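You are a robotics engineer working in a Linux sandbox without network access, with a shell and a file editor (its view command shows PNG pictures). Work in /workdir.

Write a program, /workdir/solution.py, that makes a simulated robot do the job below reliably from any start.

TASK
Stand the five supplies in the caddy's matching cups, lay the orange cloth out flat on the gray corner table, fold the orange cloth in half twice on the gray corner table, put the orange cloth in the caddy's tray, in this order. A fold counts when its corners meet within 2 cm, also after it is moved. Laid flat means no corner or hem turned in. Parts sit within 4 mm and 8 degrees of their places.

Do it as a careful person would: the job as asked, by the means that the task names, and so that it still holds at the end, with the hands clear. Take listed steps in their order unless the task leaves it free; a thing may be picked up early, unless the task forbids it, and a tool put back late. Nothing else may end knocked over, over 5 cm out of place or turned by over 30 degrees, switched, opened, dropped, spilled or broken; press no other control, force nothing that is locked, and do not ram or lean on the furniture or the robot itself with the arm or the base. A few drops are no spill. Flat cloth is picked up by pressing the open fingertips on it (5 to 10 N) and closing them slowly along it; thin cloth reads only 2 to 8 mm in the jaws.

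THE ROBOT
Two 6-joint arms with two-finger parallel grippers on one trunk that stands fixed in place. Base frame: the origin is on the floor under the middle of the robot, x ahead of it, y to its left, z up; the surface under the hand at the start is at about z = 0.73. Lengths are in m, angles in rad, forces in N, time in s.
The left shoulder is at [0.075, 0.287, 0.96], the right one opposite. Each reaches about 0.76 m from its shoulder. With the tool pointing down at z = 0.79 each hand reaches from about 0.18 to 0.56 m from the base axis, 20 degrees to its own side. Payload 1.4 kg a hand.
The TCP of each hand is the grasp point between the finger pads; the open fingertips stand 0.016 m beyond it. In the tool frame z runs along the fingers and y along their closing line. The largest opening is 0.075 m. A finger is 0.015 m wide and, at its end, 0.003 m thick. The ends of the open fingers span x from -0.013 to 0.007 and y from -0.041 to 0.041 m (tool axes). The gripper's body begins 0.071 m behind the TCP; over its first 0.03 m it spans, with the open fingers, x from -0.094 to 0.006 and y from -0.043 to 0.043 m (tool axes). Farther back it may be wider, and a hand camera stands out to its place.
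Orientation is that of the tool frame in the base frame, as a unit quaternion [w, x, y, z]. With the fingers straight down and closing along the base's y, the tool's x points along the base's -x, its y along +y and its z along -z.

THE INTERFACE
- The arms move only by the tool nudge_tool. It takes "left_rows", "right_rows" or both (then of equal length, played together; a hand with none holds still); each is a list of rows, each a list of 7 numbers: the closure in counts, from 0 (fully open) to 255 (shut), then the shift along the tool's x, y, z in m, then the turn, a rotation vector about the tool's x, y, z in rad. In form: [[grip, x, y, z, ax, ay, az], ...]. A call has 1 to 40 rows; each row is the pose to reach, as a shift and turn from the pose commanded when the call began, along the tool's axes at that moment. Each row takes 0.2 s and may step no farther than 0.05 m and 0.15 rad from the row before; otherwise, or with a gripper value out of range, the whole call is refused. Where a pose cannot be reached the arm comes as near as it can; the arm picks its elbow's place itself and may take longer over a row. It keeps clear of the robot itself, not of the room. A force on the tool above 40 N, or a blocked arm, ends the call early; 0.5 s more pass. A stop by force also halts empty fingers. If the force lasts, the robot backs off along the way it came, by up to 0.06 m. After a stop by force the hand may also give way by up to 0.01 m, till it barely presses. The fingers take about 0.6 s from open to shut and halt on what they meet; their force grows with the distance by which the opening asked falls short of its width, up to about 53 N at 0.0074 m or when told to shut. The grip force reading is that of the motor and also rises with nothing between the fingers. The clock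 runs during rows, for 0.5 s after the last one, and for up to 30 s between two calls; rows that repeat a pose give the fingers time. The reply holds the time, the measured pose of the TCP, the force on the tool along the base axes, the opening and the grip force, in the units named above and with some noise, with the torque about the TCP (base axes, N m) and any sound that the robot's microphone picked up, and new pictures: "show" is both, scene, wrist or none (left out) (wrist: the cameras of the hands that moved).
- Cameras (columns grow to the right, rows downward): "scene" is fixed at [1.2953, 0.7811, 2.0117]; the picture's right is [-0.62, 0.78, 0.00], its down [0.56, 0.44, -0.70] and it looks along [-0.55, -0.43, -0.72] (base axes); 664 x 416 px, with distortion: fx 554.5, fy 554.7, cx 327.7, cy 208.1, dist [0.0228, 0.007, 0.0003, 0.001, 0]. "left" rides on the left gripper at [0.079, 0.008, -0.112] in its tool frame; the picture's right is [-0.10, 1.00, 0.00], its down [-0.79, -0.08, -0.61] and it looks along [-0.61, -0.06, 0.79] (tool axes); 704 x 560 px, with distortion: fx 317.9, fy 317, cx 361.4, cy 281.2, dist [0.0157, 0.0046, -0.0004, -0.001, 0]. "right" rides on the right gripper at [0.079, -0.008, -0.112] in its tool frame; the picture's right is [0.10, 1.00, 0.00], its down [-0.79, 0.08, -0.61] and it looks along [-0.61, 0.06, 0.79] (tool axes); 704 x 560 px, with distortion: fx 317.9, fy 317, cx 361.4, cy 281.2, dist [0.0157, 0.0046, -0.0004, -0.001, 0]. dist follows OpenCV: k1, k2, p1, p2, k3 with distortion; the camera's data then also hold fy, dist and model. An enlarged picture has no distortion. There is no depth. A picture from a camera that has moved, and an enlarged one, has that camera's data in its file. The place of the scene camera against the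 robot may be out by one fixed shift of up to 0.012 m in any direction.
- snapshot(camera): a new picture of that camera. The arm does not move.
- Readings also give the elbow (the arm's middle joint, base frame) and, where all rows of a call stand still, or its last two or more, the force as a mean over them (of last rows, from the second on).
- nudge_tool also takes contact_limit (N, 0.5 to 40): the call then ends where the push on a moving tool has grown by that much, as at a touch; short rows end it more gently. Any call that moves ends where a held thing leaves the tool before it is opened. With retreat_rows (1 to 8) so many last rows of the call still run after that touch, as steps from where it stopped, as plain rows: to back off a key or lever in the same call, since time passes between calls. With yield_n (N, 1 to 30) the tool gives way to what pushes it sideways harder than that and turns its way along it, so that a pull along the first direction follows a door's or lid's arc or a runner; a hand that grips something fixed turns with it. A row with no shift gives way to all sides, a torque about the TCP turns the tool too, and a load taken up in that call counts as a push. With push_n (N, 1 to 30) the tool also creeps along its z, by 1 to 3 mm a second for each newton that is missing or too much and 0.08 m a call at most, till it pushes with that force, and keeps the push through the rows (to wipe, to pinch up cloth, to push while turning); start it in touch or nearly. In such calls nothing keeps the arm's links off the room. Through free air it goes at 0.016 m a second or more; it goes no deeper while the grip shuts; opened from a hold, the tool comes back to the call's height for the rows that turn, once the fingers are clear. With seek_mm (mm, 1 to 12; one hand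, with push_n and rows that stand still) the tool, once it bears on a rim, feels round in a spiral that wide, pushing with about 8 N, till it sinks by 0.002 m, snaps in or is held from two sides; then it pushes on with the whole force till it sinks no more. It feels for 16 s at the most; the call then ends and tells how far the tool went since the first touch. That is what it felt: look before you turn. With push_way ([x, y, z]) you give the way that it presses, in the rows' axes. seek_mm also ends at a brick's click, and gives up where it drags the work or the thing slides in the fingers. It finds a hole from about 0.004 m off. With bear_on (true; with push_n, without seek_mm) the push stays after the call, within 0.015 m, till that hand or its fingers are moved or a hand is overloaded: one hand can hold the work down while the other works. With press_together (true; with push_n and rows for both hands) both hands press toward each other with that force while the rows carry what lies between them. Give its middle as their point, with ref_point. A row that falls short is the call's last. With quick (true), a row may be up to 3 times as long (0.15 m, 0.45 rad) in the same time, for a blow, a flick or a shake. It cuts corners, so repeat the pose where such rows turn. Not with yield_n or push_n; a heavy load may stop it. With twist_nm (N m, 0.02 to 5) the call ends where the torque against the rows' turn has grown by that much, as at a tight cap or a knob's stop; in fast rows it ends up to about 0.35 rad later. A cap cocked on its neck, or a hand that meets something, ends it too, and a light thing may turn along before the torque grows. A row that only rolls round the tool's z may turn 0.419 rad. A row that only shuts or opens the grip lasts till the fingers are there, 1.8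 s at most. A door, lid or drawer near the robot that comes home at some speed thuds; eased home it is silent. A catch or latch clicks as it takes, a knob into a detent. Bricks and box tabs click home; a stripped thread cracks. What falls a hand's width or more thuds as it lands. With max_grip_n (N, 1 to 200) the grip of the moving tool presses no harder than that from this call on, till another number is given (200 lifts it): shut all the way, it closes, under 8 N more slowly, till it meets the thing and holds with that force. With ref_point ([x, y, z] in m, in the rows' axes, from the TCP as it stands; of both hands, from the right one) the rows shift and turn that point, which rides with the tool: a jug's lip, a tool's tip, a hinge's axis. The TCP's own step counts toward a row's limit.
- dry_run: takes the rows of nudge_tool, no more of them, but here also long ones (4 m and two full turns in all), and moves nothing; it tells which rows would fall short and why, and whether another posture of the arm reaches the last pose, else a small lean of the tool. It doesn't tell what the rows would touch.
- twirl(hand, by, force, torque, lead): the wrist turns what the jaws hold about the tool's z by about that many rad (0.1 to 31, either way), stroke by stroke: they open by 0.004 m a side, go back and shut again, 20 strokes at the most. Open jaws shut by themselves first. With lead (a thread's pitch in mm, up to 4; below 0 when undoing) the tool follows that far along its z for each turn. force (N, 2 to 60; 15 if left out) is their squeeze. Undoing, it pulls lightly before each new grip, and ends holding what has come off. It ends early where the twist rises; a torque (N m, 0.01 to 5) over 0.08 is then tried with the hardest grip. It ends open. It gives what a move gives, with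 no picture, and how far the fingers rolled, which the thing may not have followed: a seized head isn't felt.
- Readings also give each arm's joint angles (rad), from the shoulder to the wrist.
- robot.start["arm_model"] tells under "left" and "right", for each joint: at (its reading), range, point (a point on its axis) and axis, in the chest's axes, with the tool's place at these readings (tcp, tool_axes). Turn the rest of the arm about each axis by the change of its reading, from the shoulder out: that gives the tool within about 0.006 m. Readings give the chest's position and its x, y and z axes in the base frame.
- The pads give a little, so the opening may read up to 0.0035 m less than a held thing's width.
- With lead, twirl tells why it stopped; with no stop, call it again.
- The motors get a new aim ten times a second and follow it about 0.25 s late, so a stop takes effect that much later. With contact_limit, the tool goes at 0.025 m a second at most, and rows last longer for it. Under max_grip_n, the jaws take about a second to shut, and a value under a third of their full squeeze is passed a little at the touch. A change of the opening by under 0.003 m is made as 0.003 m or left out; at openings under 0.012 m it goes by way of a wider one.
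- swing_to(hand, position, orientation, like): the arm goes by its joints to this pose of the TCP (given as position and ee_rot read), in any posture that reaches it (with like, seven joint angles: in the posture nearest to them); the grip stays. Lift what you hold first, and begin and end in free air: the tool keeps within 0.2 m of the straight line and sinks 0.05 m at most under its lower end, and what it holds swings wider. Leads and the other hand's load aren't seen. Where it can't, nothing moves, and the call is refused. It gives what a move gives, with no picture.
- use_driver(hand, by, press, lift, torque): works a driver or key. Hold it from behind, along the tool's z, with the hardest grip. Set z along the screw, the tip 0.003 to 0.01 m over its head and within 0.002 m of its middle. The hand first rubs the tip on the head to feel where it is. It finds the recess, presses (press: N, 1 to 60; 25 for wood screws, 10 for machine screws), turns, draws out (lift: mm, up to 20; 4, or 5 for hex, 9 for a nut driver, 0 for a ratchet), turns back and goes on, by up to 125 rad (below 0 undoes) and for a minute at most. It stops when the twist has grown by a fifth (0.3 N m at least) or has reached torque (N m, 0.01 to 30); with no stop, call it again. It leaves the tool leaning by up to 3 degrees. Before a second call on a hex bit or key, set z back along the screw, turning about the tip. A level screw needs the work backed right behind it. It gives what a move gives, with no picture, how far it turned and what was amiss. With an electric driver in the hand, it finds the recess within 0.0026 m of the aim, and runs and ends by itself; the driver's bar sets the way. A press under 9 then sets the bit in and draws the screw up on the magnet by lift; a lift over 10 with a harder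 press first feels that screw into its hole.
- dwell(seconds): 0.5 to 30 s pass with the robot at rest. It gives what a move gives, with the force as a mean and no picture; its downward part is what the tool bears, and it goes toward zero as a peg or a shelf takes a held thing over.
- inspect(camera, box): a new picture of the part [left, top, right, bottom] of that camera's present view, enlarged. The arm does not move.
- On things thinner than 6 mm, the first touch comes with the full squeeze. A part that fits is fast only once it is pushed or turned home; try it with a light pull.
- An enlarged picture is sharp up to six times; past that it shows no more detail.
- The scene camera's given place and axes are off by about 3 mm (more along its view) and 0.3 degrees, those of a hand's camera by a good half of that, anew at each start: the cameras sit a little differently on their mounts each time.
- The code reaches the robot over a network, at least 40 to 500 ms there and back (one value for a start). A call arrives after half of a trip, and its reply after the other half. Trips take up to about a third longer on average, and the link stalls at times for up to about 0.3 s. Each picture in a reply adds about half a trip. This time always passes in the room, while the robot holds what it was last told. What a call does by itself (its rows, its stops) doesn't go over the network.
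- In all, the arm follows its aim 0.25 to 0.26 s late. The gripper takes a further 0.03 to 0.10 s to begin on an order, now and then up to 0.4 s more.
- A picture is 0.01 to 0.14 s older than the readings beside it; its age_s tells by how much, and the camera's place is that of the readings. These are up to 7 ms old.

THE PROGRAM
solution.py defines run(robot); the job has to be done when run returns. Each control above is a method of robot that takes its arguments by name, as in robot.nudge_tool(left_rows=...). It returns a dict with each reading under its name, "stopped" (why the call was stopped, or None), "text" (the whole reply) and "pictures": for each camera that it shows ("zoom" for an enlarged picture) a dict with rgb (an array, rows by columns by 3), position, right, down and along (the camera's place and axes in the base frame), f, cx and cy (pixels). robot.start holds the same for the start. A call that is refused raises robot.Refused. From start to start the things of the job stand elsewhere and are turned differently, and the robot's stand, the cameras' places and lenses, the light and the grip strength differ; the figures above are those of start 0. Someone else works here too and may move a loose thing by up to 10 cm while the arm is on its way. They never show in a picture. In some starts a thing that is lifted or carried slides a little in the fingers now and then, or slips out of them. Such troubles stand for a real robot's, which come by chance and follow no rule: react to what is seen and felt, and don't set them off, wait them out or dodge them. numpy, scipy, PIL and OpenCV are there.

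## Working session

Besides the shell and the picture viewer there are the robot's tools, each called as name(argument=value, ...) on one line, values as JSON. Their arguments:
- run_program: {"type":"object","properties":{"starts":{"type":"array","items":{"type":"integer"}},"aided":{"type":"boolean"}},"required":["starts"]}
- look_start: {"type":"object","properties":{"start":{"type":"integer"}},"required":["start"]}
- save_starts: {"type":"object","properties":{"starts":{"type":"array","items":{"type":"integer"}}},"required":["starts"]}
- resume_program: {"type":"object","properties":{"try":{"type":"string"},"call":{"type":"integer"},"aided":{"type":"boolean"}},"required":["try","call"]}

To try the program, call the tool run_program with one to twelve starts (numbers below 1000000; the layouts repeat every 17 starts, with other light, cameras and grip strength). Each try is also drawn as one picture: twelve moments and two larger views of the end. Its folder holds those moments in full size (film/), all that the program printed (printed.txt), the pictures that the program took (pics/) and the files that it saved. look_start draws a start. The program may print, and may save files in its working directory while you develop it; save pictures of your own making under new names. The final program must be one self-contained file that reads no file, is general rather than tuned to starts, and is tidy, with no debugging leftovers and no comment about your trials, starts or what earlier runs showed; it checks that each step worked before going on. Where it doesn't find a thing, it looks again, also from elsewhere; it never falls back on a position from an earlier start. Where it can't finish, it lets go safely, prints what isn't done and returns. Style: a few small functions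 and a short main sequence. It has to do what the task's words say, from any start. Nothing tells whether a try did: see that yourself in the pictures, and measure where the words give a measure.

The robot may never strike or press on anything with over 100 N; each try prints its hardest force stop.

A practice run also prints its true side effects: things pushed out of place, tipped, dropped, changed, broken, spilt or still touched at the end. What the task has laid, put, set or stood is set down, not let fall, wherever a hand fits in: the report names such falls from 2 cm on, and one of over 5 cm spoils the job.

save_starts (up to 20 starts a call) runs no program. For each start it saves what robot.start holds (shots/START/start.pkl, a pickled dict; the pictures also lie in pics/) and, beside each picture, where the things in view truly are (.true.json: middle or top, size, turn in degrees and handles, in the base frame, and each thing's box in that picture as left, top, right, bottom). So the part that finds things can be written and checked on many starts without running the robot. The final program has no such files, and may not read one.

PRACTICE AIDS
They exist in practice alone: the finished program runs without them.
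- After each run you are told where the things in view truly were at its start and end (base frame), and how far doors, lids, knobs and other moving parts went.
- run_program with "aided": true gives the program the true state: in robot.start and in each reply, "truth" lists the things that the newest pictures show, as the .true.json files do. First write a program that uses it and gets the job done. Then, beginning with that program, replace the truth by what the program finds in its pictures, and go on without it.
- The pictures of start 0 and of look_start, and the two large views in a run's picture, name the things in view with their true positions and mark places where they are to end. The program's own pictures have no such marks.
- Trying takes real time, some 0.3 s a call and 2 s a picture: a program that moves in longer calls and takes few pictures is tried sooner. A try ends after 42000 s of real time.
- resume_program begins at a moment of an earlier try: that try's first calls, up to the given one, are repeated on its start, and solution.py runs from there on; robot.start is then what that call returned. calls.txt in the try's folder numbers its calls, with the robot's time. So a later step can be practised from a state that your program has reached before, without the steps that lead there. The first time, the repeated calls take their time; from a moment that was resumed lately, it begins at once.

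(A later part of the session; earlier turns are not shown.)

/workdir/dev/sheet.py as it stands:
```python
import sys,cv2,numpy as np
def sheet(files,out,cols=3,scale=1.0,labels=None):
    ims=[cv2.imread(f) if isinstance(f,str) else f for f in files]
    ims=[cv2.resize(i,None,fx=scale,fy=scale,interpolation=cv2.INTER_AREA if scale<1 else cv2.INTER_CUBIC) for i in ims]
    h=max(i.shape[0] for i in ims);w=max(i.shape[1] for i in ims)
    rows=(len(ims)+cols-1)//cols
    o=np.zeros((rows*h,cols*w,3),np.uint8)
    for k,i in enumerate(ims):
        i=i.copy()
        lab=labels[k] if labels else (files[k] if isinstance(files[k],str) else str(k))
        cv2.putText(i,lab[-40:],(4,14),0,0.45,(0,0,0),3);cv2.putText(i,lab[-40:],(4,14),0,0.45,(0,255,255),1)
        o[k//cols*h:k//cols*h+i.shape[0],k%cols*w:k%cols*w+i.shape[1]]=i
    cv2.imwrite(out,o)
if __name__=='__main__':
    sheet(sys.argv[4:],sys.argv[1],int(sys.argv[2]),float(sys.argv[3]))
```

run_program(starts=[0,18,36,54,72,90,108,126,144,162,180,198], aided=true)

```text
start 0: the program ran to its end; ended at 321 s after 197 calls; force stops 0; side effects: none; picture: runs/025_start0/film.png
truly, at the start (base frame, m): green caddy middle [0.383, -0.144, 0.742], turned -97.0 degrees; alcohol bottle middle [0.412, -0.538, 0.748], turned -1.0 degrees; glue stick middle [0.354, -0.466, 0.778], turned -104.0 degrees; grease jar middle [0.279, -0.436, 0.758], turned -84.0 degrees; needle tube middle [0.349, -0.388, 0.773], turned -84.0 degrees; oil bottle middle [0.42, -0.341, 0.771], turned -84.0 degrees; orange cloth middle [0.554, 0.382, 0.731], its own corners [[0.41, 0.551, 0.731], [0.387, 0.249, 0.731], [0.689, 0.22, 0.731], [0.709, 0.519, 0.714]], 100% lying open; gray corner table top [0.456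, -0.085, 0.73], turned -90.0 degrees; caddy's tray top [0.348, -0.14, 0.734], turned -97.0 degrees; supplies board middle [0.349, -0.388, 0.736], turned -84.0 degrees; teal t-shirt middle [0.529, -0.59, 0.772], its own corners (two of the hem, then the upper outer ends) [[0.434, -0.6, 0.732], [0.55, -0.577, 0.731], [0.434, -0.664, 0.74], [0.452, -0.527, 0.733]], the middle of its top edge [0.613, -0.642, 0.74], 11% lying open
truly, at the end (base frame, m): green caddy middle [0.383, -0.144, 0.742], turned -97.0 degrees; alcohol bottle middle [0.412, -0.538, 0.748], turned -1.0 degrees; glue stick middle [0.354, -0.466, 0.778], turned -104.0 degrees; grease jar middle [0.279, -0.436, 0.758], turned -84.0 degrees; needle tube middle [0.349, -0.388, 0.773], turned -84.0 degrees; oil bottle middle [0.42, -0.341, 0.771], turned -84.0 degrees; orange cloth middle [0.349, -0.119, 0.745], its own corners [[0.288, -0.191, 0.735], [0.341, -0.178, 0.761], [0.343, -0.183, 0.756], [0.397, -0.122, 0.735]], 23% lying open; gray corner table top [0.456, -0.085, 0.73], turned -90.0 degrees; caddy's tray top [0.348, -0.14, 0.734], turned -97.0 degrees; supplies board middle [0.349, -0.388, 0.736], turned -84.0 degrees; teal t-shirt middle [0.529, -0.59, 0.772], its own corners (two of the hem, then the upper outer ends) [[0.434, -0.6, 0.732], [0.55, -0.577, 0.731], [0.434, -0.664, 0.74], [0.452, -0.527, 0.733]], the middle of its top edge [0.613, -0.642, 0.74], 11% lying open

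start 18: the program ran to its end; ended at 352 s after 187 calls; force stops 0; side effects: none; picture: runs/025_start18/film.png
truly, at the start (base frame, m): green caddy middle [0.437, -0.204, 0.742], turned -76.0 degrees; alcohol bottle middle [0.362, -0.483, 0.783], turned -87.0 degrees; glue stick middle [0.363, -0.407, 0.778], turned -93.0 degrees; grease jar middle [0.413, -0.549, 0.756], turned -146.0 degrees; needle tube middle [0.436, -0.451, 0.773], turned -93.0 degrees; oil bottle middle [0.513, -0.415, 0.771], turned -93.0 degrees; orange cloth middle [0.563, 0.342, 0.731], its own corners [[0.365, 0.441, 0.731], [0.461, 0.155, 0.731], [0.751, 0.246, 0.731], [0.655, 0.532, 0.733]], 100% lying open; gray corner table top [0.526, -0.156, 0.73], turned -90.0 degrees; caddy's tray top [0.403, -0.212, 0.734], turned -76.0 degrees; supplies board middle [0.436, -0.451, 0.736], turned -93.0 degrees; teal t-shirt middle [0.6, -0.661, 0.772], its own corners (two of the hem, then the upper outer ends) [[0.504, -0.671, 0.732], [0.621, -0.648, 0.731], [0.505, -0.735, 0.74], [0.523, -0.597, 0.733]], the middle of its top edge [0.683, -0.713, 0.74], 11% lying open
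truly, at the end (base frame, m): green caddy middle [0.437, -0.204, 0.742], turned -76.0 degrees; alcohol bottle middle [0.362, -0.483, 0.783], turned -87.0 degrees; glue stick middle [0.323, -0.397, 0.75], turned -107.0 degrees; grease jar middle [0.413, -0.549, 0.756], turned -146.0 degrees; needle tube middle [0.436, -0.451, 0.773], turned -93.0 degrees; oil bottle middle [0.513, -0.415, 0.771], turned -93.0 degrees; orange cloth middle [0.45, -0.191, 0.75], its own corners [[0.493, -0.071, 0.749], [0.334, -0.147, 0.736], [0.325, -0.16, 0.736], [0.469, -0.072, 0.75]], 37% lying open; gray corner table top [0.526, -0.156, 0.73], turned -90.0 degrees; caddy's tray top [0.403, -0.212, 0.734], turned -76.0 degrees; supplies board middle [0.436, -0.451, 0.736], turned -93.0 degrees

start 36: the program ran to its end; ended at 320 s after 202 calls; force stops 1, the hardest at 40 N; side effects: none; picture: runs/025_start36/film.png
truly, at the start (base frame, m): green caddy middle [0.367, -0.24, 0.742], turned -72.0 degrees; alcohol bottle middle [0.32, -0.617, 0.783], turned 25.0 degrees; glue stick middle [0.296, -0.568, 0.778], turned 34.0 degrees; grease jar middle [0.224, -0.615, 0.756], turned 144.0 degrees; needle tube middle [0.34, -0.543, 0.773], turned -102.0 degrees; oil bottle middle [0.422, -0.52, 0.771], turned -102.0 degrees; orange cloth middle [0.479, 0.28, 0.731], its own corners [[0.323, 0.438, 0.731], [0.322, 0.136, 0.731], [0.626, 0.129, 0.731], [0.626, 0.431, 0.733]], 100% lying open; gray corner table top [0.456, -0.226, 0.73], turned -90.0 degrees; caddy's tray top [0.333, -0.251, 0.734], turned -72.0 degrees; supplies board middle [0.34, -0.543, 0.736], turned -102.0 degrees
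truly, at the end (base frame, m): green caddy middle [0.367, -0.24, 0.742], turned -72.0 degrees; alcohol bottle middle [0.32, -0.617, 0.783], turned 25.0 degrees; glue stick middle [0.296, -0.568, 0.778], turned 34.0 degrees; grease jar middle [0.224, -0.615, 0.756], turned 144.0 degrees; needle tube middle [0.34, -0.543, 0.773], turned -102.0 degrees; oil bottle middle [0.422, -0.52, 0.771], turned -102.0 degrees; orange cloth middle [0.332, -0.238, 0.747], its own corners [[0.334, -0.245, 0.735], [0.325, -0.281, 0.735], [0.32, -0.292, 0.735], [0.349, -0.244, 0.743]], 22% lying open; gray corner table top [0.456, -0.226, 0.73], turned -90.0 degrees; caddy's tray top [0.333, -0.251, 0.734], turned -72.0 degrees; supplies board middle [0.34, -0.543, 0.736], turned -102.0 degrees

start 54: the program ran to its end; ended at 334 s after 207 calls; force stops 1, the hardest at 40 N; side effects: none; picture: runs/025_start54/film.png
truly, at the start (base frame, m): green caddy middle [0.33, -0.234, 0.742], turned -78.0 degrees; alcohol bottle middle [0.491, -0.486, 0.748], turned -91.0 degrees; glue stick middle [0.31, -0.553, 0.778], turned -151.0 degrees; grease jar middle [0.21, -0.584, 0.756], turned 16.0 degrees; needle tube middle [0.299, -0.495, 0.773], turned -94.0 degrees; oil bottle middle [0.336, -0.634, 0.74], turned -4.0 degrees; orange cloth middle [0.435, 0.264, 0.731], its own corners [[0.356, 0.471, 0.731], [0.233, 0.195, 0.731], [0.508, 0.066, 0.731], [0.63, 0.342, 0.733]], 100% lying open; gray corner table top [0.42, -0.191, 0.73], turned -90.0 degrees; caddy's tray top [0.296, -0.241, 0.734], turned -78.0 degrees; supplies board middle [0.299, -0.495, 0.736], turned -94.0 degrees; teal t-shirt middle [0.493, -0.696, 0.772], its own corners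 (two of the hem, then the upper outer ends) [[0.398, -0.706, 0.732], [0.515, -0.683, 0.731], [0.399, -0.77, 0.74], [0.417, -0.633, 0.733]], the middle of its top edge [0.577, -0.749, 0.74], 11% lying open
truly, at the end (base frame, m): green caddy middle [0.33, -0.234, 0.742], turned -78.0 degrees; alcohol bottle middle [0.491, -0.486, 0.748], turned -91.0 degrees; glue stick middle [0.31, -0.553, 0.778], turned -151.0 degrees; grease jar middle [0.21, -0.584, 0.756], turned 16.0 degrees; needle tube middle [0.299, -0.495, 0.773], turned -94.0 degrees; oil bottle middle [0.336, -0.634, 0.74], turned -4.0 degrees; orange cloth middle [0.323, -0.237, 0.749], its own corners [[0.252, -0.306, 0.74], [0.242, -0.3, 0.738], [0.247, -0.31, 0.744], [0.345, -0.253, 0.735]], 28% lying open; gray corner table top [0.42, -0.191, 0.73], turned -90.0 degrees; caddy's tray top [0.296, -0.241, 0.734], turned -78.0 degrees; supplies board middle [0.299, -0.495, 0.736], turned -94.0 degrees; teal t-shirt middle [0.493, -0.696, 0.772], its own corners (two of the hem, then the upper outer ends) [[0.398, -0.706, 0.732], [0.515, -0.683, 0.731], [0.399, -0.77, 0.74], [0.417, -0.633, 0.733]], the middle of its top edge [0.577, -0.749, 0.74], 11% lying open

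start 72: the program crashed; ended at 284 s after 148 calls; force stops 0; side effects: none; picture: runs/025_start72/film.png
truly, at the start (base frame, m): green caddy middle [0.433, -0.077, 0.742], turned -71.0 degrees; alcohol bottle middle [0.362, -0.584, 0.748], turned 0.0 degrees; glue stick middle [0.442, -0.556, 0.743], turned -178.0 degrees; grease jar middle [0.257, -0.513, 0.758], turned 166.0 degrees; needle tube middle [0.36, -0.433, 0.773], turned -87.0 degrees; oil bottle middle [0.433, -0.389, 0.771], turned -87.0 degrees; orange cloth middle [0.574, 0.335, 0.731], its own corners [[0.425, 0.499, 0.731], [0.411, 0.197, 0.731], [0.714, 0.177, 0.731], [0.728, 0.479, 0.733]], 100% lying open; gray corner table top [0.491, -0.12, 0.73], turned -90.0 degrees; caddy's tray top [0.4, -0.088, 0.734], turned -71.0 degrees; supplies board middle [0.361, -0.433, 0.736], turned -87.0 degrees
truly, at the end (base frame, m): green caddy middle [0.433, -0.077, 0.742], turned -71.0 degrees; alcohol bottle middle [0.362, -0.584, 0.748], turned 0.0 degrees; glue stick middle [0.442, -0.556, 0.743], turned -178.0 degrees; grease jar middle [0.257, -0.513, 0.758], turned 166.0 degrees; needle tube middle [0.36, -0.433, 0.773], turned -87.0 degrees; oil bottle middle [0.433, -0.389, 0.771], turned -87.0 degrees; orange cloth middle [0.368, 0.252, 0.744], its own corners [[0.432, 0.277, 0.731], [0.407, 0.319, 0.753], [0.383, 0.325, 0.731], [0.421, 0.28, 0.731]], 22% lying open; gray corner table top [0.491, -0.12, 0.73], turned -90.0 degrees; caddy's tray top [0.4, -0.088, 0.734], turned -71.0 degrees; supplies board middle [0.361, -0.433, 0.736], turned -87.0 degrees; teal t-shirt middle [0.564, -0.625, 0.772], its own corners (two of the hem, then the upper outer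 ends) [[0.469, -0.635, 0.732], [0.586, -0.613, 0.731], [0.47, -0.7, 0.74], [0.488, -0.562, 0.733]], the middle of its top edge [0.648, -0.678, 0.74], 11% lying open
Traceback (most recent call last):
  File "solution.py", line 1476, in run
    try: run_cloth(robot,START//17)
         ~~~~~~~~~^^^^^^^^^^^^^^^^^
  File "solution.py", line 1471, in run_cloth
    cloth=turned(rig,cloth,goal+[0,.15,0],s*np.pi/2); y=cloth.yaw; cloth=turned(rig,cloth,goal,s*np.pi/2); log('yaws',round(np.degrees(y)),round(np.degrees(cloth.yaw))); park(rig,rig.left); show(rig,'turned',goal,turn(np.pi*UP))
  File "solution.py", line 1419, in turned
    slide(rig,cloth,goal,spin); return see_cloth(rig,goal)
    ~~~~~^^^^^^^^^^^^^^^^^^^^^
  File "solution.py", line 1189, in slide
    arm, path = rig.left, slide_path(rig, cloth, middle, yaw)
                          ~~~~~~~~~~^^^^^^^^^^^^^^^^^^^^^^^^^
  File "solution.py", line 1177, in slide_path
    offset = offsets[np.argmin(abs(offsets @ np.cross(pull, UP) - less * aside) + .3 * abs(offsets @ pull - lead))]
                     ~~~~~~~~~^^^^^^^^^^^^^^^^^^^^^^^^^^^^^^^^^^^^^^^^^^^^^^^^^^^^^^^^^^^^^^^^^^^^^^^^^^^^^^^^^^^^
ValueError: attempt to get argmin of an empty sequence

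start 90: the program ran to its end; ended at 335 s after 194 calls; force stops 0; side effects: none; picture: runs/025_start90/film.png
truly, at the start (base frame, m): green caddy middle [0.367, -0.172, 0.742], turned -87.0 degrees; alcohol bottle middle [0.51, -0.393, 0.748], turned -82.0 degrees; glue stick middle [0.253, -0.408, 0.778], turned -87.0 degrees; grease jar middle [0.258, -0.488, 0.758], turned -87.0 degrees; needle tube middle [0.33, -0.444, 0.773], turned -87.0 degrees; oil bottle middle [0.318, -0.507, 0.771], turned 61.0 degrees; orange cloth middle [0.467, 0.307, 0.731], its own corners [[0.262, 0.392, 0.731], [0.379, 0.113, 0.731], [0.661, 0.224, 0.731], [0.545, 0.503, 0.733]], 100% lying open; gray corner table top [0.456, -0.156, 0.73], turned -90.0 degrees; caddy's tray top [0.332, -0.174, 0.734], turned -87.0 degrees; supplies board middle [0.33, -0.444, 0.736], turned -87.0 degrees; teal t-shirt middle [0.529, -0.661, 0.772], its own corners (two of the hem, then the upper outer ends) [[0.434, -0.671, 0.732], [0.55, -0.648, 0.731], [0.434, -0.735, 0.74], [0.452, -0.597, 0.733]], the middle of its top edge [0.613, -0.713, 0.74], 11% lying open
truly, at the end (base frame, m): green caddy middle [0.367, -0.172, 0.742], turned -87.0 degrees; alcohol bottle middle [0.51, -0.393, 0.748], turned -82.0 degrees; glue stick middle [0.253, -0.408, 0.778], turned -87.0 degrees; grease jar middle [0.258, -0.488, 0.758], turned -87.0 degrees; needle tube middle [0.33, -0.444, 0.773], turned -87.0 degrees; oil bottle middle [0.318, -0.507, 0.771], turned 61.0 degrees; orange cloth middle [0.328, -0.178, 0.745], its own corners [[0.353, -0.142, 0.746], [0.263, -0.122, 0.746], [0.271, -0.118, 0.745], [0.381, -0.223, 0.759]], 21% lying open; gray corner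 table top [0.456, -0.156, 0.73], turned -90.0 degrees; caddy's tray top [0.332, -0.174, 0.734], turned -87.0 degrees; supplies board middle [0.33, -0.444, 0.736], turned -87.0 degrees; teal t-shirt middle [0.529, -0.661, 0.772], its own corners (two of the hem, then the upper outer ends) [[0.434, -0.671, 0.732], [0.55, -0.648, 0.731], [0.434, -0.735, 0.74], [0.452, -0.597, 0.733]], the middle of its top edge [0.613, -0.713, 0.74], 11% lying open

start 108: the program crashed; ended at 146 s after 92 calls; force stops 0; side effects: none; picture: runs/025_start108/film.png
truly, at the start (base frame, m): green caddy middle [0.414, -0.076, 0.742], turned -111.0 degrees; alcohol bottle middle [0.546, -0.496, 0.748], turned 86.0 degrees; glue stick middle [0.226, -0.506, 0.772], turned -94.0 degrees; grease jar middle [0.313, -0.508, 0.757], turned 144.0 degrees; needle tube middle [0.361, -0.42, 0.773], turned -90.0 degrees; oil bottle middle [0.436, -0.38, 0.771], turned -90.0 degrees; orange cloth middle [0.576, 0.319, 0.731], its own corners [[0.451, 0.501, 0.731], [0.396, 0.204, 0.731], [0.694, 0.144, 0.731], [0.748, 0.441, 0.733]], 100% lying open; gray corner table top [0.491, -0.12, 0.73], turned -90.0 degrees; caddy's tray top [0.381, -0.064, 0.734], turned -111.0 degrees; supplies board middle [0.361, -0.42, 0.736], turned -90.0 degrees; teal t-shirt middle [0.564, -0.625, 0.772], its own corners (two of the hem, then the upper outer ends) [[0.469, -0.635, 0.732], [0.586, -0.613, 0.731], [0.47, -0.7, 0.74], [0.488, -0.562, 0.733]], the middle of its top edge [0.648, -0.678, 0.74], 11% lying open
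truly, at the end (base frame, m): green caddy middle [0.414, -0.076, 0.742], turned -111.0 degrees; alcohol bottle middle [0.546, -0.496, 0.748], turned 86.0 degrees; glue stick middle [0.226, -0.506, 0.772], turned -94.0 degrees; grease jar middle [0.313, -0.508, 0.757], turned 144.0 degrees; needle tube middle [0.361, -0.42, 0.773], turned -90.0 degrees; oil bottle middle [0.436, -0.38, 0.771], turned -90.0 degrees; orange cloth middle [0.461, 0.262, 0.739], its own corners [[0.566, 0.403, 0.731], [0.35, 0.297, 0.749], [0.352, 0.294, 0.747], [0.473, 0.151, 0.733]], 43% lying open; gray corner table top [0.491, -0.12, 0.73], turned -90.0 degrees; caddy's tray top [0.381, -0.064, 0.734], turned -111.0 degrees; supplies board middle [0.361, -0.42, 0.736], turned -90.0 degrees; teal t-shirt middle [0.564, -0.625, 0.772], its own corners (two of the hem, then the upper outer ends) [[0.469, -0.635, 0.732], [0.586, -0.613, 0.731], [0.47, -0.7, 0.74], [0.488, -0.562, 0.733]], the middle of its top edge [0.648, -0.678, 0.74], 11% lying open
Traceback (most recent call last):
  File "solution.py", line 1476, in run
    try: run_cloth(robot,START//17)
         ~~~~~~~~~^^^^^^^^^^^^^^^^^
  File "solution.py", line 1469, in run_cloth
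    cloth,y0=to_strip(rig,.485,2*hem-1,op); h=ends(rig,cloth,kinds,tilt); c=flip(rig,h,hem,style,release); show(rig,'fold2',c)
             ~~~~~~~~^^^^^^^^^^^^^^^^^^^^^
  File "solution.py", line 1427, in to_strip
    cloth=place_cloth(rig,cloth,goal,0,.02,'slid'); park(rig,rig.left); pairs(rig,'strip',goal); return cloth,y0
  File "solution.py", line 1363, in place_cloth
    slide(rig,cloth,goal,yaw); cloth=see_cloth(rig,goal)
    ~~~~~^^^^^^^^^^^^^^^^^^^^
  File "solution.py", line 1189, in slide
    arm, path = rig.left, slide_path(rig, cloth, middle, yaw)
                          ~~~~~~~~~~^^^^^^^^^^^^^^^^^^^^^^^^^
  File "solution.py", line 1177, in slide_path
    offset = offsets[np.argmin(abs(offsets @ np.cross(pull, UP) - less * aside) + .3 * abs(offsets @ pull - lead))]
                     ~~~~~~~~~^^^^^^^^^^^^^^^^^^^^^^^^^^^^^^^^^^^^^^^^^^^^^^^^^^^^^^^^^^^^^^^^^^^^^^^^^^^^^^^^^^^^
ValueError: attempt to get argmin of an empty sequence

start 126: the program crashed; ended at 317 s after 162 calls; force stops 0; side effects: none; picture: runs/025_start126/film.png
truly, at the start (base frame, m): green caddy middle [0.366, -0.118, 0.742], turned -70.0 degrees; alcohol bottle middle [0.396, -0.557, 0.777], turned -10.0 degrees; glue stick middle [0.458, -0.519, 0.778], turned -8.0 degrees; grease jar middle [0.238, -0.557, 0.752], turned 30.0 degrees; needle tube middle [0.364, -0.444, 0.773], turned -102.0 degrees; oil bottle middle [0.344, -0.509, 0.771], turned -2.0 degrees; orange cloth middle [0.465, 0.316, 0.731], its own corners [[0.301, 0.465, 0.731], [0.315, 0.163, 0.731], [0.619, 0.172, 0.731], [0.604, 0.474, 0.733]], 100% lying open; gray corner table top [0.456, -0.156, 0.73], turned -90.0 degrees; caddy's tray top [0.333, -0.13, 0.734], turned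 -70.0 degrees; supplies board middle [0.364, -0.444, 0.736], turned -102.0 degrees
truly, at the end (base frame, m): green caddy middle [0.366, -0.118, 0.742], turned -70.0 degrees; alcohol bottle middle [0.396, -0.557, 0.777], turned -10.0 degrees; glue stick middle [0.458, -0.519, 0.778], turned -8.0 degrees; grease jar middle [0.238, -0.557, 0.752], turned 30.0 degrees; needle tube middle [0.364, -0.444, 0.773], turned -102.0 degrees; oil bottle middle [0.344, -0.509, 0.771], turned -2.0 degrees; orange cloth middle [0.433, 0.345, 0.735], its own corners [[0.509, 0.285, 0.732], [0.504, 0.263, 0.742], [0.504, 0.28, 0.742], [0.501, 0.286, 0.731]], 29% lying open; gray corner table top [0.456, -0.156, 0.73], turned -90.0 degrees; caddy's tray top [0.333, -0.13, 0.734], turned -70.0 degrees; supplies board middle [0.364, -0.444, 0.736], turned -102.0 degrees; teal t-shirt middle [0.529, -0.661, 0.772], its own corners (two of the hem, then the upper outer ends) [[0.434, -0.671, 0.732], [0.55, -0.648, 0.731], [0.434, -0.735, 0.74], [0.452, -0.597, 0.733]], the middle of its top edge [0.613, -0.713, 0.74], 11% lying open
Traceback (most recent call last):
  File "solution.py", line 1476, in run
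    try: run_cloth(robot,START//17)
         ~~~~~~~~~^^^^^^^^^^^^^^^^^
  File "solution.py", line 1471, in run_cloth
    cloth=turned(rig,cloth,goal+[0,.15,0],s*np.pi/2); y=cloth.yaw; cloth=turned(rig,cloth,goal,s*np.pi/2); log('yaws',round(np.degrees(y)),round(np.degrees(cloth.yaw))); park(rig,rig.left); show(rig,'turned',goal,turn(np.pi*UP))
                                                                         ~~~~~~^^^^^^^^^^^^^^^^^^^^^^^^^^
  File "solution.py", line 1419, in turned
    slide(rig,cloth,goal,spin); return see_cloth(rig,goal)
    ~~~~~^^^^^^^^^^^^^^^^^^^^^
  File "solution.py", line 1189, in slide
    arm, path = rig.left, slide_path(rig, cloth, middle, yaw)
                          ~~~~~~~~~~^^^^^^^^^^^^^^^^^^^^^^^^^
  File "solution.py", line 1177, in slide_path
    offset = offsets[np.argmin(abs(offsets @ np.cross(pull, UP) - less * aside) + .3 * abs(offsets @ pull - lead))]
                     ~~~~~~~~~^^^^^^^^^^^^^^^^^^^^^^^^^^^^^^^^^^^^^^^^^^^^^^^^^^^^^^^^^^^^^^^^^^^^^^^^^^^^^^^^^^^^
ValueError: attempt to get argmin of an empty sequence

start 144: the program ran to its end; ended at 326 s after 202 calls; force stops 0; side effects: none; picture: runs/025_start144/film.png
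truly, at the start (base frame, m): green caddy middle [0.349, -0.195, 0.742], turned -96.0 degrees; alcohol bottle middle [0.386, -0.565, 0.783], turned 32.0 degrees; glue stick middle [0.22, -0.447, 0.778], turned -90.0 degrees; grease jar middle [0.182, -0.56, 0.758], turned 28.0 degrees; needle tube middle [0.295, -0.487, 0.773], turned -90.0 degrees; oil bottle middle [0.295, -0.611, 0.74], turned 4.0 degrees; orange cloth middle [0.526, 0.305, 0.73], its own corners [[0.389, 0.48, 0.731], [0.354, 0.179, 0.731], [0.655, 0.138, 0.731], [0.662, 0.41, 0.674]], 100% lying open; gray corner table top [0.42, -0.191, 0.73], turned -90.0 degrees; caddy's tray top [0.315, -0.191, 0.734], turned -96.0 degrees; supplies board middle [0.295, -0.487, 0.736], turned -90.0 degrees; teal t-shirt middle [0.493, -0.696, 0.772], its own corners (two of the hem, then the upper outer ends) [[0.398, -0.706, 0.732], [0.515, -0.683, 0.731], [0.399, -0.77, 0.74], [0.417, -0.633, 0.733]], the middle of its top edge [0.577, -0.749, 0.74], 11% lying open
truly, at the end (base frame, m): green caddy middle [0.349, -0.195, 0.742], turned -96.0 degrees; alcohol bottle middle [0.386, -0.565, 0.783], turned 32.0 degrees; glue stick middle [0.22, -0.447, 0.778], turned -90.0 degrees; grease jar middle [0.182, -0.56, 0.758], turned 28.0 degrees; needle tube middle [0.295, -0.487, 0.773], turned -90.0 degrees; oil bottle middle [0.295, -0.611, 0.74], turned 4.0 degrees; orange cloth middle [0.291, -0.191, 0.753], its own corners [[0.251, -0.239, 0.771], [0.237, -0.21, 0.749], [0.25, -0.233, 0.751], [0.271, -0.23, 0.735]], 18% lying open; gray corner table top [0.42, -0.191, 0.73], turned -90.0 degrees; caddy's tray top [0.315, -0.191, 0.734], turned -96.0 degrees; supplies board middle [0.295, -0.487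, 0.736], turned -90.0 degrees; teal t-shirt middle [0.493, -0.696, 0.772], its own corners (two of the hem, then the upper outer ends) [[0.398, -0.706, 0.732], [0.515, -0.683, 0.731], [0.399, -0.77, 0.74], [0.417, -0.633, 0.733]], the middle of its top edge [0.577, -0.749, 0.74], 11% lying open

start 162: the program crashed; ended at 236 s after 133 calls; force stops 0; side effects: none; picture: runs/025_start162/film.png
truly, at the start (base frame, m): green caddy middle [0.37, -0.129, 0.742], turned -68.0 degrees; alcohol bottle middle [0.528, -0.44, 0.748], turned -96.0 degrees; glue stick middle [0.202, -0.548, 0.772], turned -51.0 degrees; grease jar middle [0.289, -0.539, 0.756], turned -14.0 degrees; needle tube middle [0.337, -0.444, 0.773], turned -87.0 degrees; oil bottle middle [0.419, -0.56, 0.765], turned -41.0 degrees; orange cloth middle [0.549, 0.335, 0.73], its own corners [[0.386, 0.485, 0.731], [0.4, 0.183, 0.731], [0.704, 0.192, 0.731], [0.672, 0.476, 0.689]], 100% lying open; gray corner table top [0.456, -0.156, 0.73], turned -90.0 degrees; caddy's tray top [0.337, -0.143, 0.734], turned -68.0 degrees; supplies board middle [0.337, -0.444, 0.736], turned -87.0 degrees; teal t-shirt middle [0.529, -0.661, 0.772], its own corners (two of the hem, then the upper outer ends) [[0.434, -0.671, 0.732], [0.55, -0.648, 0.731], [0.434, -0.735, 0.74], [0.452, -0.597, 0.733]], the middle of its top edge [0.613, -0.713, 0.74], 11% lying open
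truly, at the end (base frame, m): green caddy middle [0.37, -0.129, 0.742], turned -68.0 degrees; alcohol bottle middle [0.528, -0.44, 0.748], turned -96.0 degrees; glue stick middle [0.202, -0.548, 0.772], turned -51.0 degrees; grease jar middle [0.289, -0.539, 0.756], turned -14.0 degrees; needle tube middle [0.337, -0.444, 0.773], turned -87.0 degrees; oil bottle middle [0.419, -0.56, 0.765], turned -41.0 degrees; orange cloth middle [0.378, 0.167, 0.738], its own corners [[0.46, 0.238, 0.731], [0.341, 0.156, 0.748], [0.343, 0.152, 0.747], [0.456, 0.222, 0.731]], 26% lying open; gray corner table top [0.456, -0.156, 0.73], turned -90.0 degrees; caddy's tray top [0.337, -0.143, 0.734], turned -68.0 degrees; supplies board middle [0.337, -0.444, 0.736], turned -87.0 degrees; teal t-shirt middle [0.529, -0.661, 0.772], its own corners (two of the hem, then the upper outer ends) [[0.434, -0.671, 0.732], [0.55, -0.648, 0.731], [0.434, -0.735, 0.74], [0.452, -0.597, 0.733]], the middle of its top edge [0.613, -0.713, 0.74], 11% lying open
Traceback (most recent call last):
  File "solution.py", line 1476, in run
    try: run_cloth(robot,START//17)
         ~~~~~~~~~^^^^^^^^^^^^^^^^^
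  File "solution.py", line 1471, in run_cloth
    cloth=turned(rig,cloth,goal+[0,.15,0],s*np.pi/2); y=cloth.yaw; cloth=turned(rig,cloth,goal,s*np.pi/2); log('yaws',round(np.degrees(y)),round(np.degrees(cloth.yaw))); park(rig,rig.left); show(rig,'turned',goal,turn(np.pi*UP))
  File "solution.py", line 1419, in turned
    slide(rig,cloth,goal,spin); return see_cloth(rig,goal)
    ~~~~~^^^^^^^^^^^^^^^^^^^^^
  File "solution.py", line 1189, in slide
    arm, path = rig.left, slide_path(rig, cloth, middle, yaw)
                          ~~~~~~~~~~^^^^^^^^^^^^^^^^^^^^^^^^^
  File "solution.py", line 1177, in slide_path
    offset = offsets[np.argmin(abs(offsets @ np.cross(pull, UP) - less * aside) + .3 * abs(offsets @ pull - lead))]
                     ~~~~~~~~~^^^^^^^^^^^^^^^^^^^^^^^^^^^^^^^^^^^^^^^^^^^^^^^^^^^^^^^^^^^^^^^^^^^^^^^^^^^^^^^^^^^^
ValueError: attempt to get argmin of an empty sequence

start 180: the program crashed; ended at 251 s after 145 calls; force stops 0; side effects: none; picture: runs/025_start180/film.png
truly, at the start (base frame, m): green caddy middle [0.381, -0.235, 0.742], turned -94.0 degrees; alcohol bottle middle [0.399, -0.608, 0.748], turned 179.0 degrees; glue stick middle [0.19, -0.554, 0.772], turned 122.0 degrees; grease jar middle [0.282, -0.534, 0.758], turned 28.0 degrees; needle tube middle [0.325, -0.455, 0.773], turned -90.0 degrees; oil bottle middle [0.452, -0.471, 0.765], turned 20.0 degrees; orange cloth middle [0.47, 0.351, 0.731], its own corners [[0.298, 0.491, 0.731], [0.33, 0.19, 0.731], [0.633, 0.217, 0.731], [0.6, 0.517, 0.733]], 100% lying open; gray corner table top [0.456, -0.156, 0.73], turned -90.0 degrees; caddy's tray top [0.346, -0.233, 0.734], turned -94.0 degrees; supplies board middle [0.325, -0.455, 0.736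], turned -90.0 degrees; teal t-shirt middle [0.529, -0.661, 0.772], its own corners (two of the hem, then the upper outer ends) [[0.434, -0.671, 0.732], [0.55, -0.648, 0.731], [0.434, -0.735, 0.74], [0.452, -0.597, 0.733]], the middle of its top edge [0.613, -0.713, 0.74], 11% lying open
truly, at the end (base frame, m): green caddy middle [0.381, -0.235, 0.742], turned -94.0 degrees; alcohol bottle middle [0.399, -0.608, 0.748], turned 179.0 degrees; glue stick middle [0.19, -0.554, 0.772], turned 122.0 degrees; grease jar middle [0.282, -0.534, 0.758], turned 28.0 degrees; needle tube middle [0.325, -0.455, 0.773], turned -90.0 degrees; oil bottle middle [0.452, -0.471, 0.765], turned 20.0 degrees; orange cloth middle [0.431, 0.326, 0.736], its own corners [[0.502, 0.259, 0.732], [0.49, 0.251, 0.756], [0.494, 0.254, 0.76], [0.495, 0.267, 0.731]], 27% lying open; gray corner table top [0.456, -0.156, 0.73], turned -90.0 degrees; caddy's tray top [0.346, -0.233, 0.734], turned -94.0 degrees; supplies board middle [0.325, -0.455, 0.736], turned -90.0 degrees; teal t-shirt middle [0.529, -0.661, 0.772], its own corners (two of the hem, then the upper outer ends) [[0.434, -0.671, 0.732], [0.55, -0.648, 0.731], [0.434, -0.735, 0.74], [0.452, -0.597, 0.733]], the middle of its top edge [0.613, -0.713, 0.74], 11% lying open
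Traceback (most recent call last):
  File "solution.py", line 1476, in run
    try: run_cloth(robot,START//17)
         ~~~~~~~~~^^^^^^^^^^^^^^^^^
  File "solution.py", line 1471, in run_cloth
    cloth=turned(rig,cloth,goal+[0,.15,0],s*np.pi/2); y=cloth.yaw; cloth=turned(rig,cloth,goal,s*np.pi/2); log('yaws',round(np.degrees(y)),round(np.degrees(cloth.yaw))); park(rig,rig.left); show(rig,'turned',goal,turn(np.pi*UP))
                                                                         ~~~~~~^^^^^^^^^^^^^^^^^^^^^^^^^^
  File "solution.py", line 1419, in turned
    slide(rig,cloth,goal,spin); return see_cloth(rig,goal)
    ~~~~~^^^^^^^^^^^^^^^^^^^^^
  File "solution.py", line 1189, in slide
    arm, path = rig.left, slide_path(rig, cloth, middle, yaw)
                          ~~~~~~~~~~^^^^^^^^^^^^^^^^^^^^^^^^^
  File "solution.py", line 1177, in slide_path
    offset = offsets[np.argmin(abs(offsets @ np.cross(pull, UP) - less * aside) + .3 * abs(offsets @ pull - lead))]
                     ~~~~~~~~~^^^^^^^^^^^^^^^^^^^^^^^^^^^^^^^^^^^^^^^^^^^^^^^^^^^^^^^^^^^^^^^^^^^^^^^^^^^^^^^^^^^^
ValueError: attempt to get argmin of an empty sequence

start 198: the program ran to its end; ended at 311 s after 196 calls; force stops 0; side effects: none; picture: runs/025_start198/film.png
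truly, at the start (base frame, m): green caddy middle [0.324, -0.187, 0.742], turned -94.0 degrees; alcohol bottle middle [0.369, -0.512, 0.783], turned -86.0 degrees; glue stick middle [0.241, -0.617, 0.743], turned 4.0 degrees; grease jar middle [0.341, -0.571, 0.756], turned -36.0 degrees; needle tube middle [0.292, -0.477, 0.773], turned -86.0 degrees; oil bottle middle [0.428, -0.473, 0.765], turned 171.0 degrees; orange cloth middle [0.436, 0.296, 0.731], its own corners [[0.289, 0.461, 0.731], [0.272, 0.16, 0.731], [0.575, 0.137, 0.731], [0.591, 0.439, 0.733]], 100% lying open; gray corner table top [0.42, -0.191, 0.73], turned -90.0 degrees; caddy's tray top [0.289, -0.185, 0.734], turned -94.0 degrees; supplies board middle [0.292, -0.477, 0.736], turned -86.0 degrees; teal t-shirt middle [0.493, -0.696, 0.772], its own corners (two of the hem, then the upper outer ends) [[0.398, -0.706, 0.732], [0.515, -0.683, 0.731], [0.399, -0.77, 0.74], [0.417, -0.633, 0.733]], the middle of its top edge [0.577, -0.749, 0.74], 11% lying open
truly, at the end (base frame, m): green caddy middle [0.324, -0.187, 0.742], turned -94.0 degrees; alcohol bottle middle [0.369, -0.512, 0.783], turned -86.0 degrees; glue stick middle [0.241, -0.617, 0.743], turned 4.0 degrees; grease jar middle [0.341, -0.571, 0.756], turned -36.0 degrees; needle tube middle [0.292, -0.477, 0.773], turned -86.0 degrees; oil bottle middle [0.428, -0.473, 0.765], turned 171.0 degrees; orange cloth middle [0.281, -0.165, 0.747], its own corners [[0.228, -0.232, 0.738], [0.213, -0.247, 0.742], [0.215, -0.243, 0.745], [0.349, -0.108, 0.736]], 24% lying open; gray corner table top [0.42, -0.191, 0.73], turned -90.0 degrees; caddy's tray top [0.289, -0.185, 0.734], turned -94.0 degrees; supplies board middle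 [0.292, -0.477, 0.736], turned -86.0 degrees; teal t-shirt middle [0.493, -0.696, 0.772], its own corners (two of the hem, then the upper outer ends) [[0.398, -0.706, 0.732], [0.515, -0.683, 0.731], [0.399, -0.77, 0.74], [0.417, -0.633, 0.733]], the middle of its top edge [0.577, -0.749, 0.74], 11% lying open
```

```bash
cd /workdir; for s in 0 18 36 54 72 90 108 126 144 162 180 198; do echo == $s; cat runs/025_start$s/log.txt; done
```

```text
== 0
45 Y t18 op 0.04
97  pinch [6,12] [[-2,0,0],[0,1,3]] [2.1,1.7] [2.1,1.3] span 269
100  centre [None,[6,303],[-2,254],[-9,252]] drawn [17,-25,13,-39]
118 fold1 [[-4,1],[-15,6]] top 17
170 strip [[3,6],[5,14]] top 15
175  seen [-10,26] [-3,0]
190  pinch [9,10] [[0,1,-1],[-1,4,1]] [3.8,1.9] [3.4,1.5] span 100
191 up [[-8,-3,0],[-5,-6,-1]] [3.4,1.7]
196 apex B [435,242] [2,15]
206 down [1.0,0.75] tip [-13,-14,8] A [[-13,-15,6],[-14,-18,5]] B [[11,6],[7,-9]]
219 left A [[-19,-38,16],[-18,-38,10]] B [[26,-19],[21,-34]]
219 fold2 =51 [[24,13,1],[19,-2,1],[-22,-5,17],[-21,-6,11]] top 35
227 packet sides [135,164,134,158] mid [389,145] yaw -2
268 yaws -5 -5
270 turned =52 [[23,13,1],[18,-1,1],[-23,-5,20],[-19,-6,13]] top 36
276  seen [-8,-7] [1,-1]
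290  pinch [14,15] [[1,0,-2],[3,0,2]] [1.7,11.3] [1.3,8.4] span 117
291 up4 [[1,-6,1],[2,9,-15],[54,3,9],[47,4,4]]
321 tray =129 [[-54,-22,5],[55,47,5],[-1,-9,31],[1,-14,26]] top 42
== 18
50 Yr t18 op 0.036
103  pinch [10,13] [[-1,0,-1],[0,2,4]] [2.2,1.9] [1.9,1.9] span 274
106  centre [None,[6,306],[-6,269],[-12,257]] drawn [9,-26,7,-39]
133 fold1 [[-25,12],[-2,14]] top 30
189 strip [[-12,-22],[-13,-4]] top 30
196  seen [-4,-8] [0,2]
211  pinch [12,9] [[-3,-3,-3],[3,1,1]] [0.0,3.5] [0.0,3.2] span 133
212 up [[-17,23,-13],[-3,13,-13]] [0.0,3.0]
218 apex B [406,107] [-19,-19]
228 down [1.0,0.6] tip [-12,13,8] A [[-111,144,13],[-126,131,0]] B [[-8,-10],[12,8]]
241 left A [[-116,142,9],[-127,132,0]] B [[-8,-11],[11,7]]
241 fold2 =187 [[-56,75,10],[-67,64,1],[52,-78,1],[71,-60,1]] top 43
251 packet sides [136,156,116,173] mid [354,193] yaw -16
302 yaws 7 0
305 turned =186 [[-76,53,11],[-84,41,1],[73,-59,1],[86,-35,1]] top 41
311  seen [1,0] [0,3]
324  pinch [10,11] [[2,0,-3],[1,0,0]] [3.5,3.5] [3.0,3.0] span 113
325 up4 [[119,-106,-20],[131,-94,-24],[-16,1,2],[-25,-6,0]]
352 tray =190 [[88,42,19],[64,41,20],[-71,-34,6],[-80,-48,6]] top 53
== 36
43 S t18 op 0.04
96  pinch [9,12] [[-2,-2,1],[0,2,5]] [2.6,2.1] [2.6,1.3] span 280
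98  centre [None,[6,318],[-2,272],[-1,289]] drawn [15,-24,13,-14]
116 fold1 [[-3,15],[-34,19]] top 18
167 strip [[15,2],[35,13]] top 15
173  seen [-2,23] [2,-1]
185  pinch [10,11] [[2,3,1],[5,-2,3]] [4.2,3.9] [3.6,3.1] span 86
186 up [[-5,1,0],[-19,2,-3]] [3.6,3.1]
191 apex B [446,224] [35,11]
200 down [1.0,1.0] tip [-12,-18,16] A [[-26,-17,31],[-34,-16,43]] B [[22,5],[-14,-6]]
220 left A [[29,-7,19],[14,-1,41]] B [[22,6],[-14,-6]]
220 fold2 =49 [[9,7,1],[-27,-4,1],[16,-5,20],[1,1,42]] top 42
228 packet sides [148,133,166,168] mid [407,160] yaw -2
270 yaws -5 -3
272 turned =51 [[7,7,1],[-28,-4,1],[13,-2,22],[9,-1,37]] top 41
278  seen [0,16] [2,-10]
284 MOVE stopped in row 3 (right hand): the force on the tool passed its limit 
292  pinch [16,5] [[-11,-20,0],[0,8,7]] [0.0,5.5] [0.0,4.2] span 105
293 up4 [[-4,17,-20],[32,18,-20],[-11,10,-4],[-15,7,0]]
320 tray =56 [[2,21,5],[17,22,13],[-7,-16,5],[-12,-26,5]] top 45
== 54
46 P t18 op 0.036
100  pinch [10,9] [[-1,-1,7],[1,2,4]] [2.5,2.5] [2.2,2.2] span 274
102  centre [None,[7,309],[-2,276],[-4,265]] drawn [11,-21,13,-28]
124 fold1 [[-3,2],[-20,3]] top 21
178 strip [[1,3],[3,19]] top 24
184  seen False [-3,1]
199  pinch [16,11] [[0,0,5],[1,1,-1]] [13.3,10.5] STOP [10,8] [2.2,1.9] [1.9,1.9] span 127
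200 up [[-8,5,1],[-7,4,-1]] [1.9,1.9]
206 apex B [450,231] [0,18]
214 down [1.0,1.0] tip [-12,-14,16] A [[-24,-5,16],[-24,-5,14]] B [[5,10],[5,-9]]
233 left A [[13,-6,19],[4,-9,17]] B [[21,-3],[21,-20]]
233 fold2 =26 [[6,7,1],[6,-11,1],[-2,4,20],[-11,1,18]] top 27
242 packet sides [150,147,152,149] mid [417,139] yaw 15
284 yaws 0 -8
286 turned =28 [[6,3,1],[0,-12,1],[2,3,16],[-10,7,20]] top 23
292  seen [0,20] [-7,-16]
299 MOVE stopped in row 5 (right hand): the force on the tool passed its limit 
308  pinch [15,5] [[-10,-13,5],[1,6,4]] [5.0,2.8] [4.0,2.5] span 87
309 up4 [[-10,-17,-2],[-3,-6,-10],[-5,-10,-8],[-6,-14,5]]
334 tray =113 [[-19,-14,10],[74,39,5],[-29,-8,8],[-24,-18,14]] top 56
== 72
56 Y t26 op 0.04
116  pinch [10,11] [[0,1,4],[-2,0,3]] [2.1,2.1] [2.1,2.1] span 272
120  centre [None,[6,312],[2,265],[-4,272]] drawn [24,-18,11,-30]
140 fold1 [[-5,15],[-1,14]] top 15
204 strip [[16,5],[16,-1]] top 15
211  seen [1,21] [-2,3]
229  pinch [17,15] [[4,-4,4],[7,0,6]] [2.9,3.4] [2.6,3.1] span 60
230 up [[-10,14,2],[-19,18,0]] [2.6,3.1]
238 apex B [410,323] [11,2]
252 down [1.0,0.55] tip [-15,-20,10] A [[-16,-8,12],[-19,3,11]] B [[26,-13],[15,-12]]
265 MOVE fell short
272 left A [[-4,-4,22],[-27,2,0]] B [[22,-46],[11,-43]]
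272 fold2 =68 [[21,-23,1],[10,-20,1],[-4,19,23],[-28,25,1]] top 55
283 packet sides [49,162,133,178] mid [366,227] yaw -5
== 90
48 Yr t26 op 0.036
97  pinch [12,14] [[2,1,1],[-1,-1,5]] [2.5,2.0] [2.2,1.7] span 272
100  centre [None,[6,307],[-4,263],[1,271]] drawn [15,-23,17,-19]
122 fold1 [[-4,6],[-15,7]] top 18
180 strip [[-6,-3],[-6,-14]] top 18
186  seen [-1,-2] [3,1]
199  pinch [12,11] [[1,0,2],[5,1,4]] [1.7,3.9] [1.7,3.6] span 113
200 up [[0,6,-4],[-12,22,-12]] [1.7,3.4]
207 apex B [416,115] [-6,-5]
218 down [1.0,0.55] tip [-15,18,10] A [[-18,22,5],[-110,109,19]] B [[-3,-3],[4,2]]
231 left A [[-31,30,3],[-113,110,18]] B [[-7,-7],[0,-3]]
231 fold2 =160 [[7,-3,5],[-75,78,20],[31,-39,3],[38,-35,1]] top 41
240 packet sides [124,143,130,158] mid [356,176] yaw 7
288 yaws -4 4
291 turned =162 [[-13,-7,6],[-77,73,19],[42,-34,3],[47,-31,1]] top 32
296  seen [0,19] [-3,3]
312  pinch [13,18] [[3,4,3],[0,0,2]] [3.9,11.2] STOP [9,5] [3.9,2.5] [3.6,2.2] span 108
313 up4 [[56,-6,-8],[97,-98,-2],[-5,8,4],[-7,9,4]]
334 tray =155 [[36,9,16],[64,-72,29],[-54,29,16],[-46,33,15]] top 50
== 108
46 S t26 op 0.04
96  pinch [9,8] [[0,1,1],[-2,0,2]] [2.0,0.0] [2.0,0.0] span 270
99  centre [None,[6,307],[2,254],[7,286]] drawn [27,-20,10,-11]
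117 fold1 [[0,-3],[-182,129]] top 48
== 126
56 P t26 op 0.036
116  pinch [11,9] [[-3,-1,0],[4,1,5]] [2.0,2.6] [1.7,2.3] span 271
120  centre [None,[6,310],None,[-3,268]] drawn [14,-26,15,-25]
145 fold1 [[-3,-1],[-8,2]] top 12
208 strip [[0,4],[1,8]] top 13
216  seen [-1,4] [1,3]
231  pinch [10,15] [[0,0,-1],[-1,2,2]] [3.2,2.6] [2.9,2.3] span 111
232 up [[-8,7,3],[-8,8,1]] [2.9,2.3]
240 apex B [433,260] [-2,9]
252 down [0.6,1.0] tip [-19,-19,16] A [[-30,-8,23],[-34,-8,22]] B [[11,3],[11,-7]]
280 left A [[35,-3,11],[21,-6,11]] B [[14,2],[14,-7]]
280 fold2 =24 [[-7,5,2],[-7,-3,1],[14,1,12],[0,-2,12]] top 32
292 packet sides [148,148,162,155] mid [396,174] yaw 1
== 144
45 N t18 op 0.04
93  pinch [10,11] [[2,3,5],[3,1,3]] [2.3,2.7] [1.9,2.3] span 271
96  centre [None,[5,310],[1,271],[-2,269]] drawn [18,-19,14,-25]
114 fold1 [[-6,7],[-7,7]] top 13
166 strip [[6,6],[6,7]] top 13
172  seen [10,26] [-4,-1]
186  pinch [11,15] [[2,7,5],[6,4,3]] [3.4,2.3] [3.0,1.9] span 79
188 up [[-5,12,2],[2,6,-4]] [3.0,1.9]
193 apex B [446,236] [0,13]
202 down [1.0,1.0] tip [-11,-13,13] A [[-16,-2,15],[-9,-8,9]] B [[1,7],[1,-6]]
224 left A [[16,-8,25],[35,-11,6]] B [[17,1],[15,-11]]
224 fold2 =27 [[-4,8,1],[-6,-4,1],[-5,-1,26],[14,-4,7]] top 43
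233 packet sides [118,134,162,160] mid [410,163] yaw -11
276 yaws 0 -9
278 turned =36 [[-8,9,1],[-10,-3,1],[1,-4,34],[17,-2,8]] top 34
284  seen [12,2] [-7,-14]
299  pinch [18,22] [[10,9,4],[2,3,1]] [9.9,6.8] [8.4,4.2] span 55
300 up4 [[-17,-15,9],[-11,-8,-5],[-8,-1,28],[-12,-5,11]]
313 MOVE fell short
321 MOVE fell short
326 tray =42 [[-1,-11,41],[19,-2,5],[-15,18,19],[-2,-5,21]] top 72
== 162
50 Y t18 op 0.036
108  pinch [7,11] [[-2,-2,0],[-1,1,2]] [1.8,2.1] [1.6,1.8] span 273
112  centre [None,[4,301],None,[-10,256]] drawn [20,-25,10,-37]
136 fold1 [[-2,1],[-17,3]] top 17
174 strip [[1,3],[3,18]] top 16
180  seen [-1,34] [-5,1]
194  pinch [12,12] [[0,1,0],[2,2,1]] [3.7,0.0] [3.2,0.0] span 88
196 MOVE stopped in row 3 (left hand): the held thing left the tool; the comman
196 up [[-16,-1,-21],[-17,-6,-22]] [3.2,0.0]
202 apex B [446,252] [1,17]
212 down [1.0,0.65] tip [-11,-13,6] A [[-103,-98,23],[-102,-100,22]] B [[2,9],[1,-9]]
225 left A [[-104,-96,17],[-102,-100,16]] B [[15,-14],[11,-30]]
225 fold2 =146 [[60,46,1],[56,30,1],[-59,-36,18],[-57,-40,17]] top 32
236 packet sides [154,131,139,152] mid [389,169] yaw 0
== 180
49 S t18 op 0.04
102  pinch [11,12] [[1,4,3],[0,1,2]] [2.2,2.4] [1.9,2.2] span 273
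106  centre [None,[5,302],[1,265],[-7,260]] drawn [19,-19,10,-32]
125 fold1 [[-7,5],[-8,9]] top 16
163 strip [[8,8],[9,7]] top 16
170  seen [3,22] [-11,-7]
183  pinch [10,8] [[1,3,4],[4,-3,2]] [3.6,3.6] [3.1,3.1] span 79
184 up [[-8,-2,3],[-12,-2,-2]] [3.1,2.9]
191 apex B [456,225] [7,8]
201 down [1.0,1.0] tip [-13,-18,14] A [[-32,-18,27],[-38,-18,28]] B [[14,0],[7,-7]]
218 left A [[24,-11,27],[20,-6,32]] B [[18,3],[11,-5]]
218 fold2 =33 [[0,8,2],[-8,0,1],[6,-6,28],[2,-1,33]] top 42
228 packet sides [120,154,170,156] mid [415,154] yaw -1
== 198
46 P t18 op 0.036
96  pinch [9,12] [[2,1,2],[-1,1,4]] [2.2,2.0] [2.0,2.0] span 273
99  centre [None,[6,312],[3,264],[-7,267]] drawn [18,-19,9,-34]
116 fold1 [[-9,4],[-22,4]] top 16
169 strip [[3,9],[4,21]] top 15
175  seen [-1,29] [-8,-10]
187  pinch [10,10] [[3,2,2],[4,0,3]] [4.0,2.8] [3.6,2.6] span 83
188 up [[-12,22,-1],[-18,14,-3]] [3.6,2.6]
193 apex B [438,242] [-1,21]
202 down [0.9,1.0] tip [-12,-14,15] A [[-30,16,19],[-36,5,23]] B [[9,6],[8,-15]]
217 left A [[19,25,8],[12,13,13]] B [[17,9],[18,-12]]
217 fold2 =37 [[1,0,1],[2,-21,1],[3,16,9],[-5,4,14]] top 33
226 packet sides [147,160,155,153] mid [406,161] yaw 12
268 yaws 1 -9
270 turned =37 [[0,-1,1],[-7,-20,1],[9,13,8],[-3,7,13]] top 31
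276  seen [3,9] [-5,-16]
288  pinch [14,16] [[1,0,0],[2,-1,3]] [4.2,4.2] [3.6,3.2] span 98
290 up4 [[-7,0,-2],[-4,16,-12],[-21,-10,10],[-12,-2,9]]
311 tray =194 [[-23,-25,8],[98,99,6],[-38,-40,12],[-36,-36,15]] top 41
```

```bash
cd /workdir; python dev/sheet.py dev/s1.png 4 0.55 $(for s in 0 18 36 54 72 90 126 144 162 180 198; do ls runs/025_start$s/z*_fold2.jpg; done)
```

```text
(no output)
```

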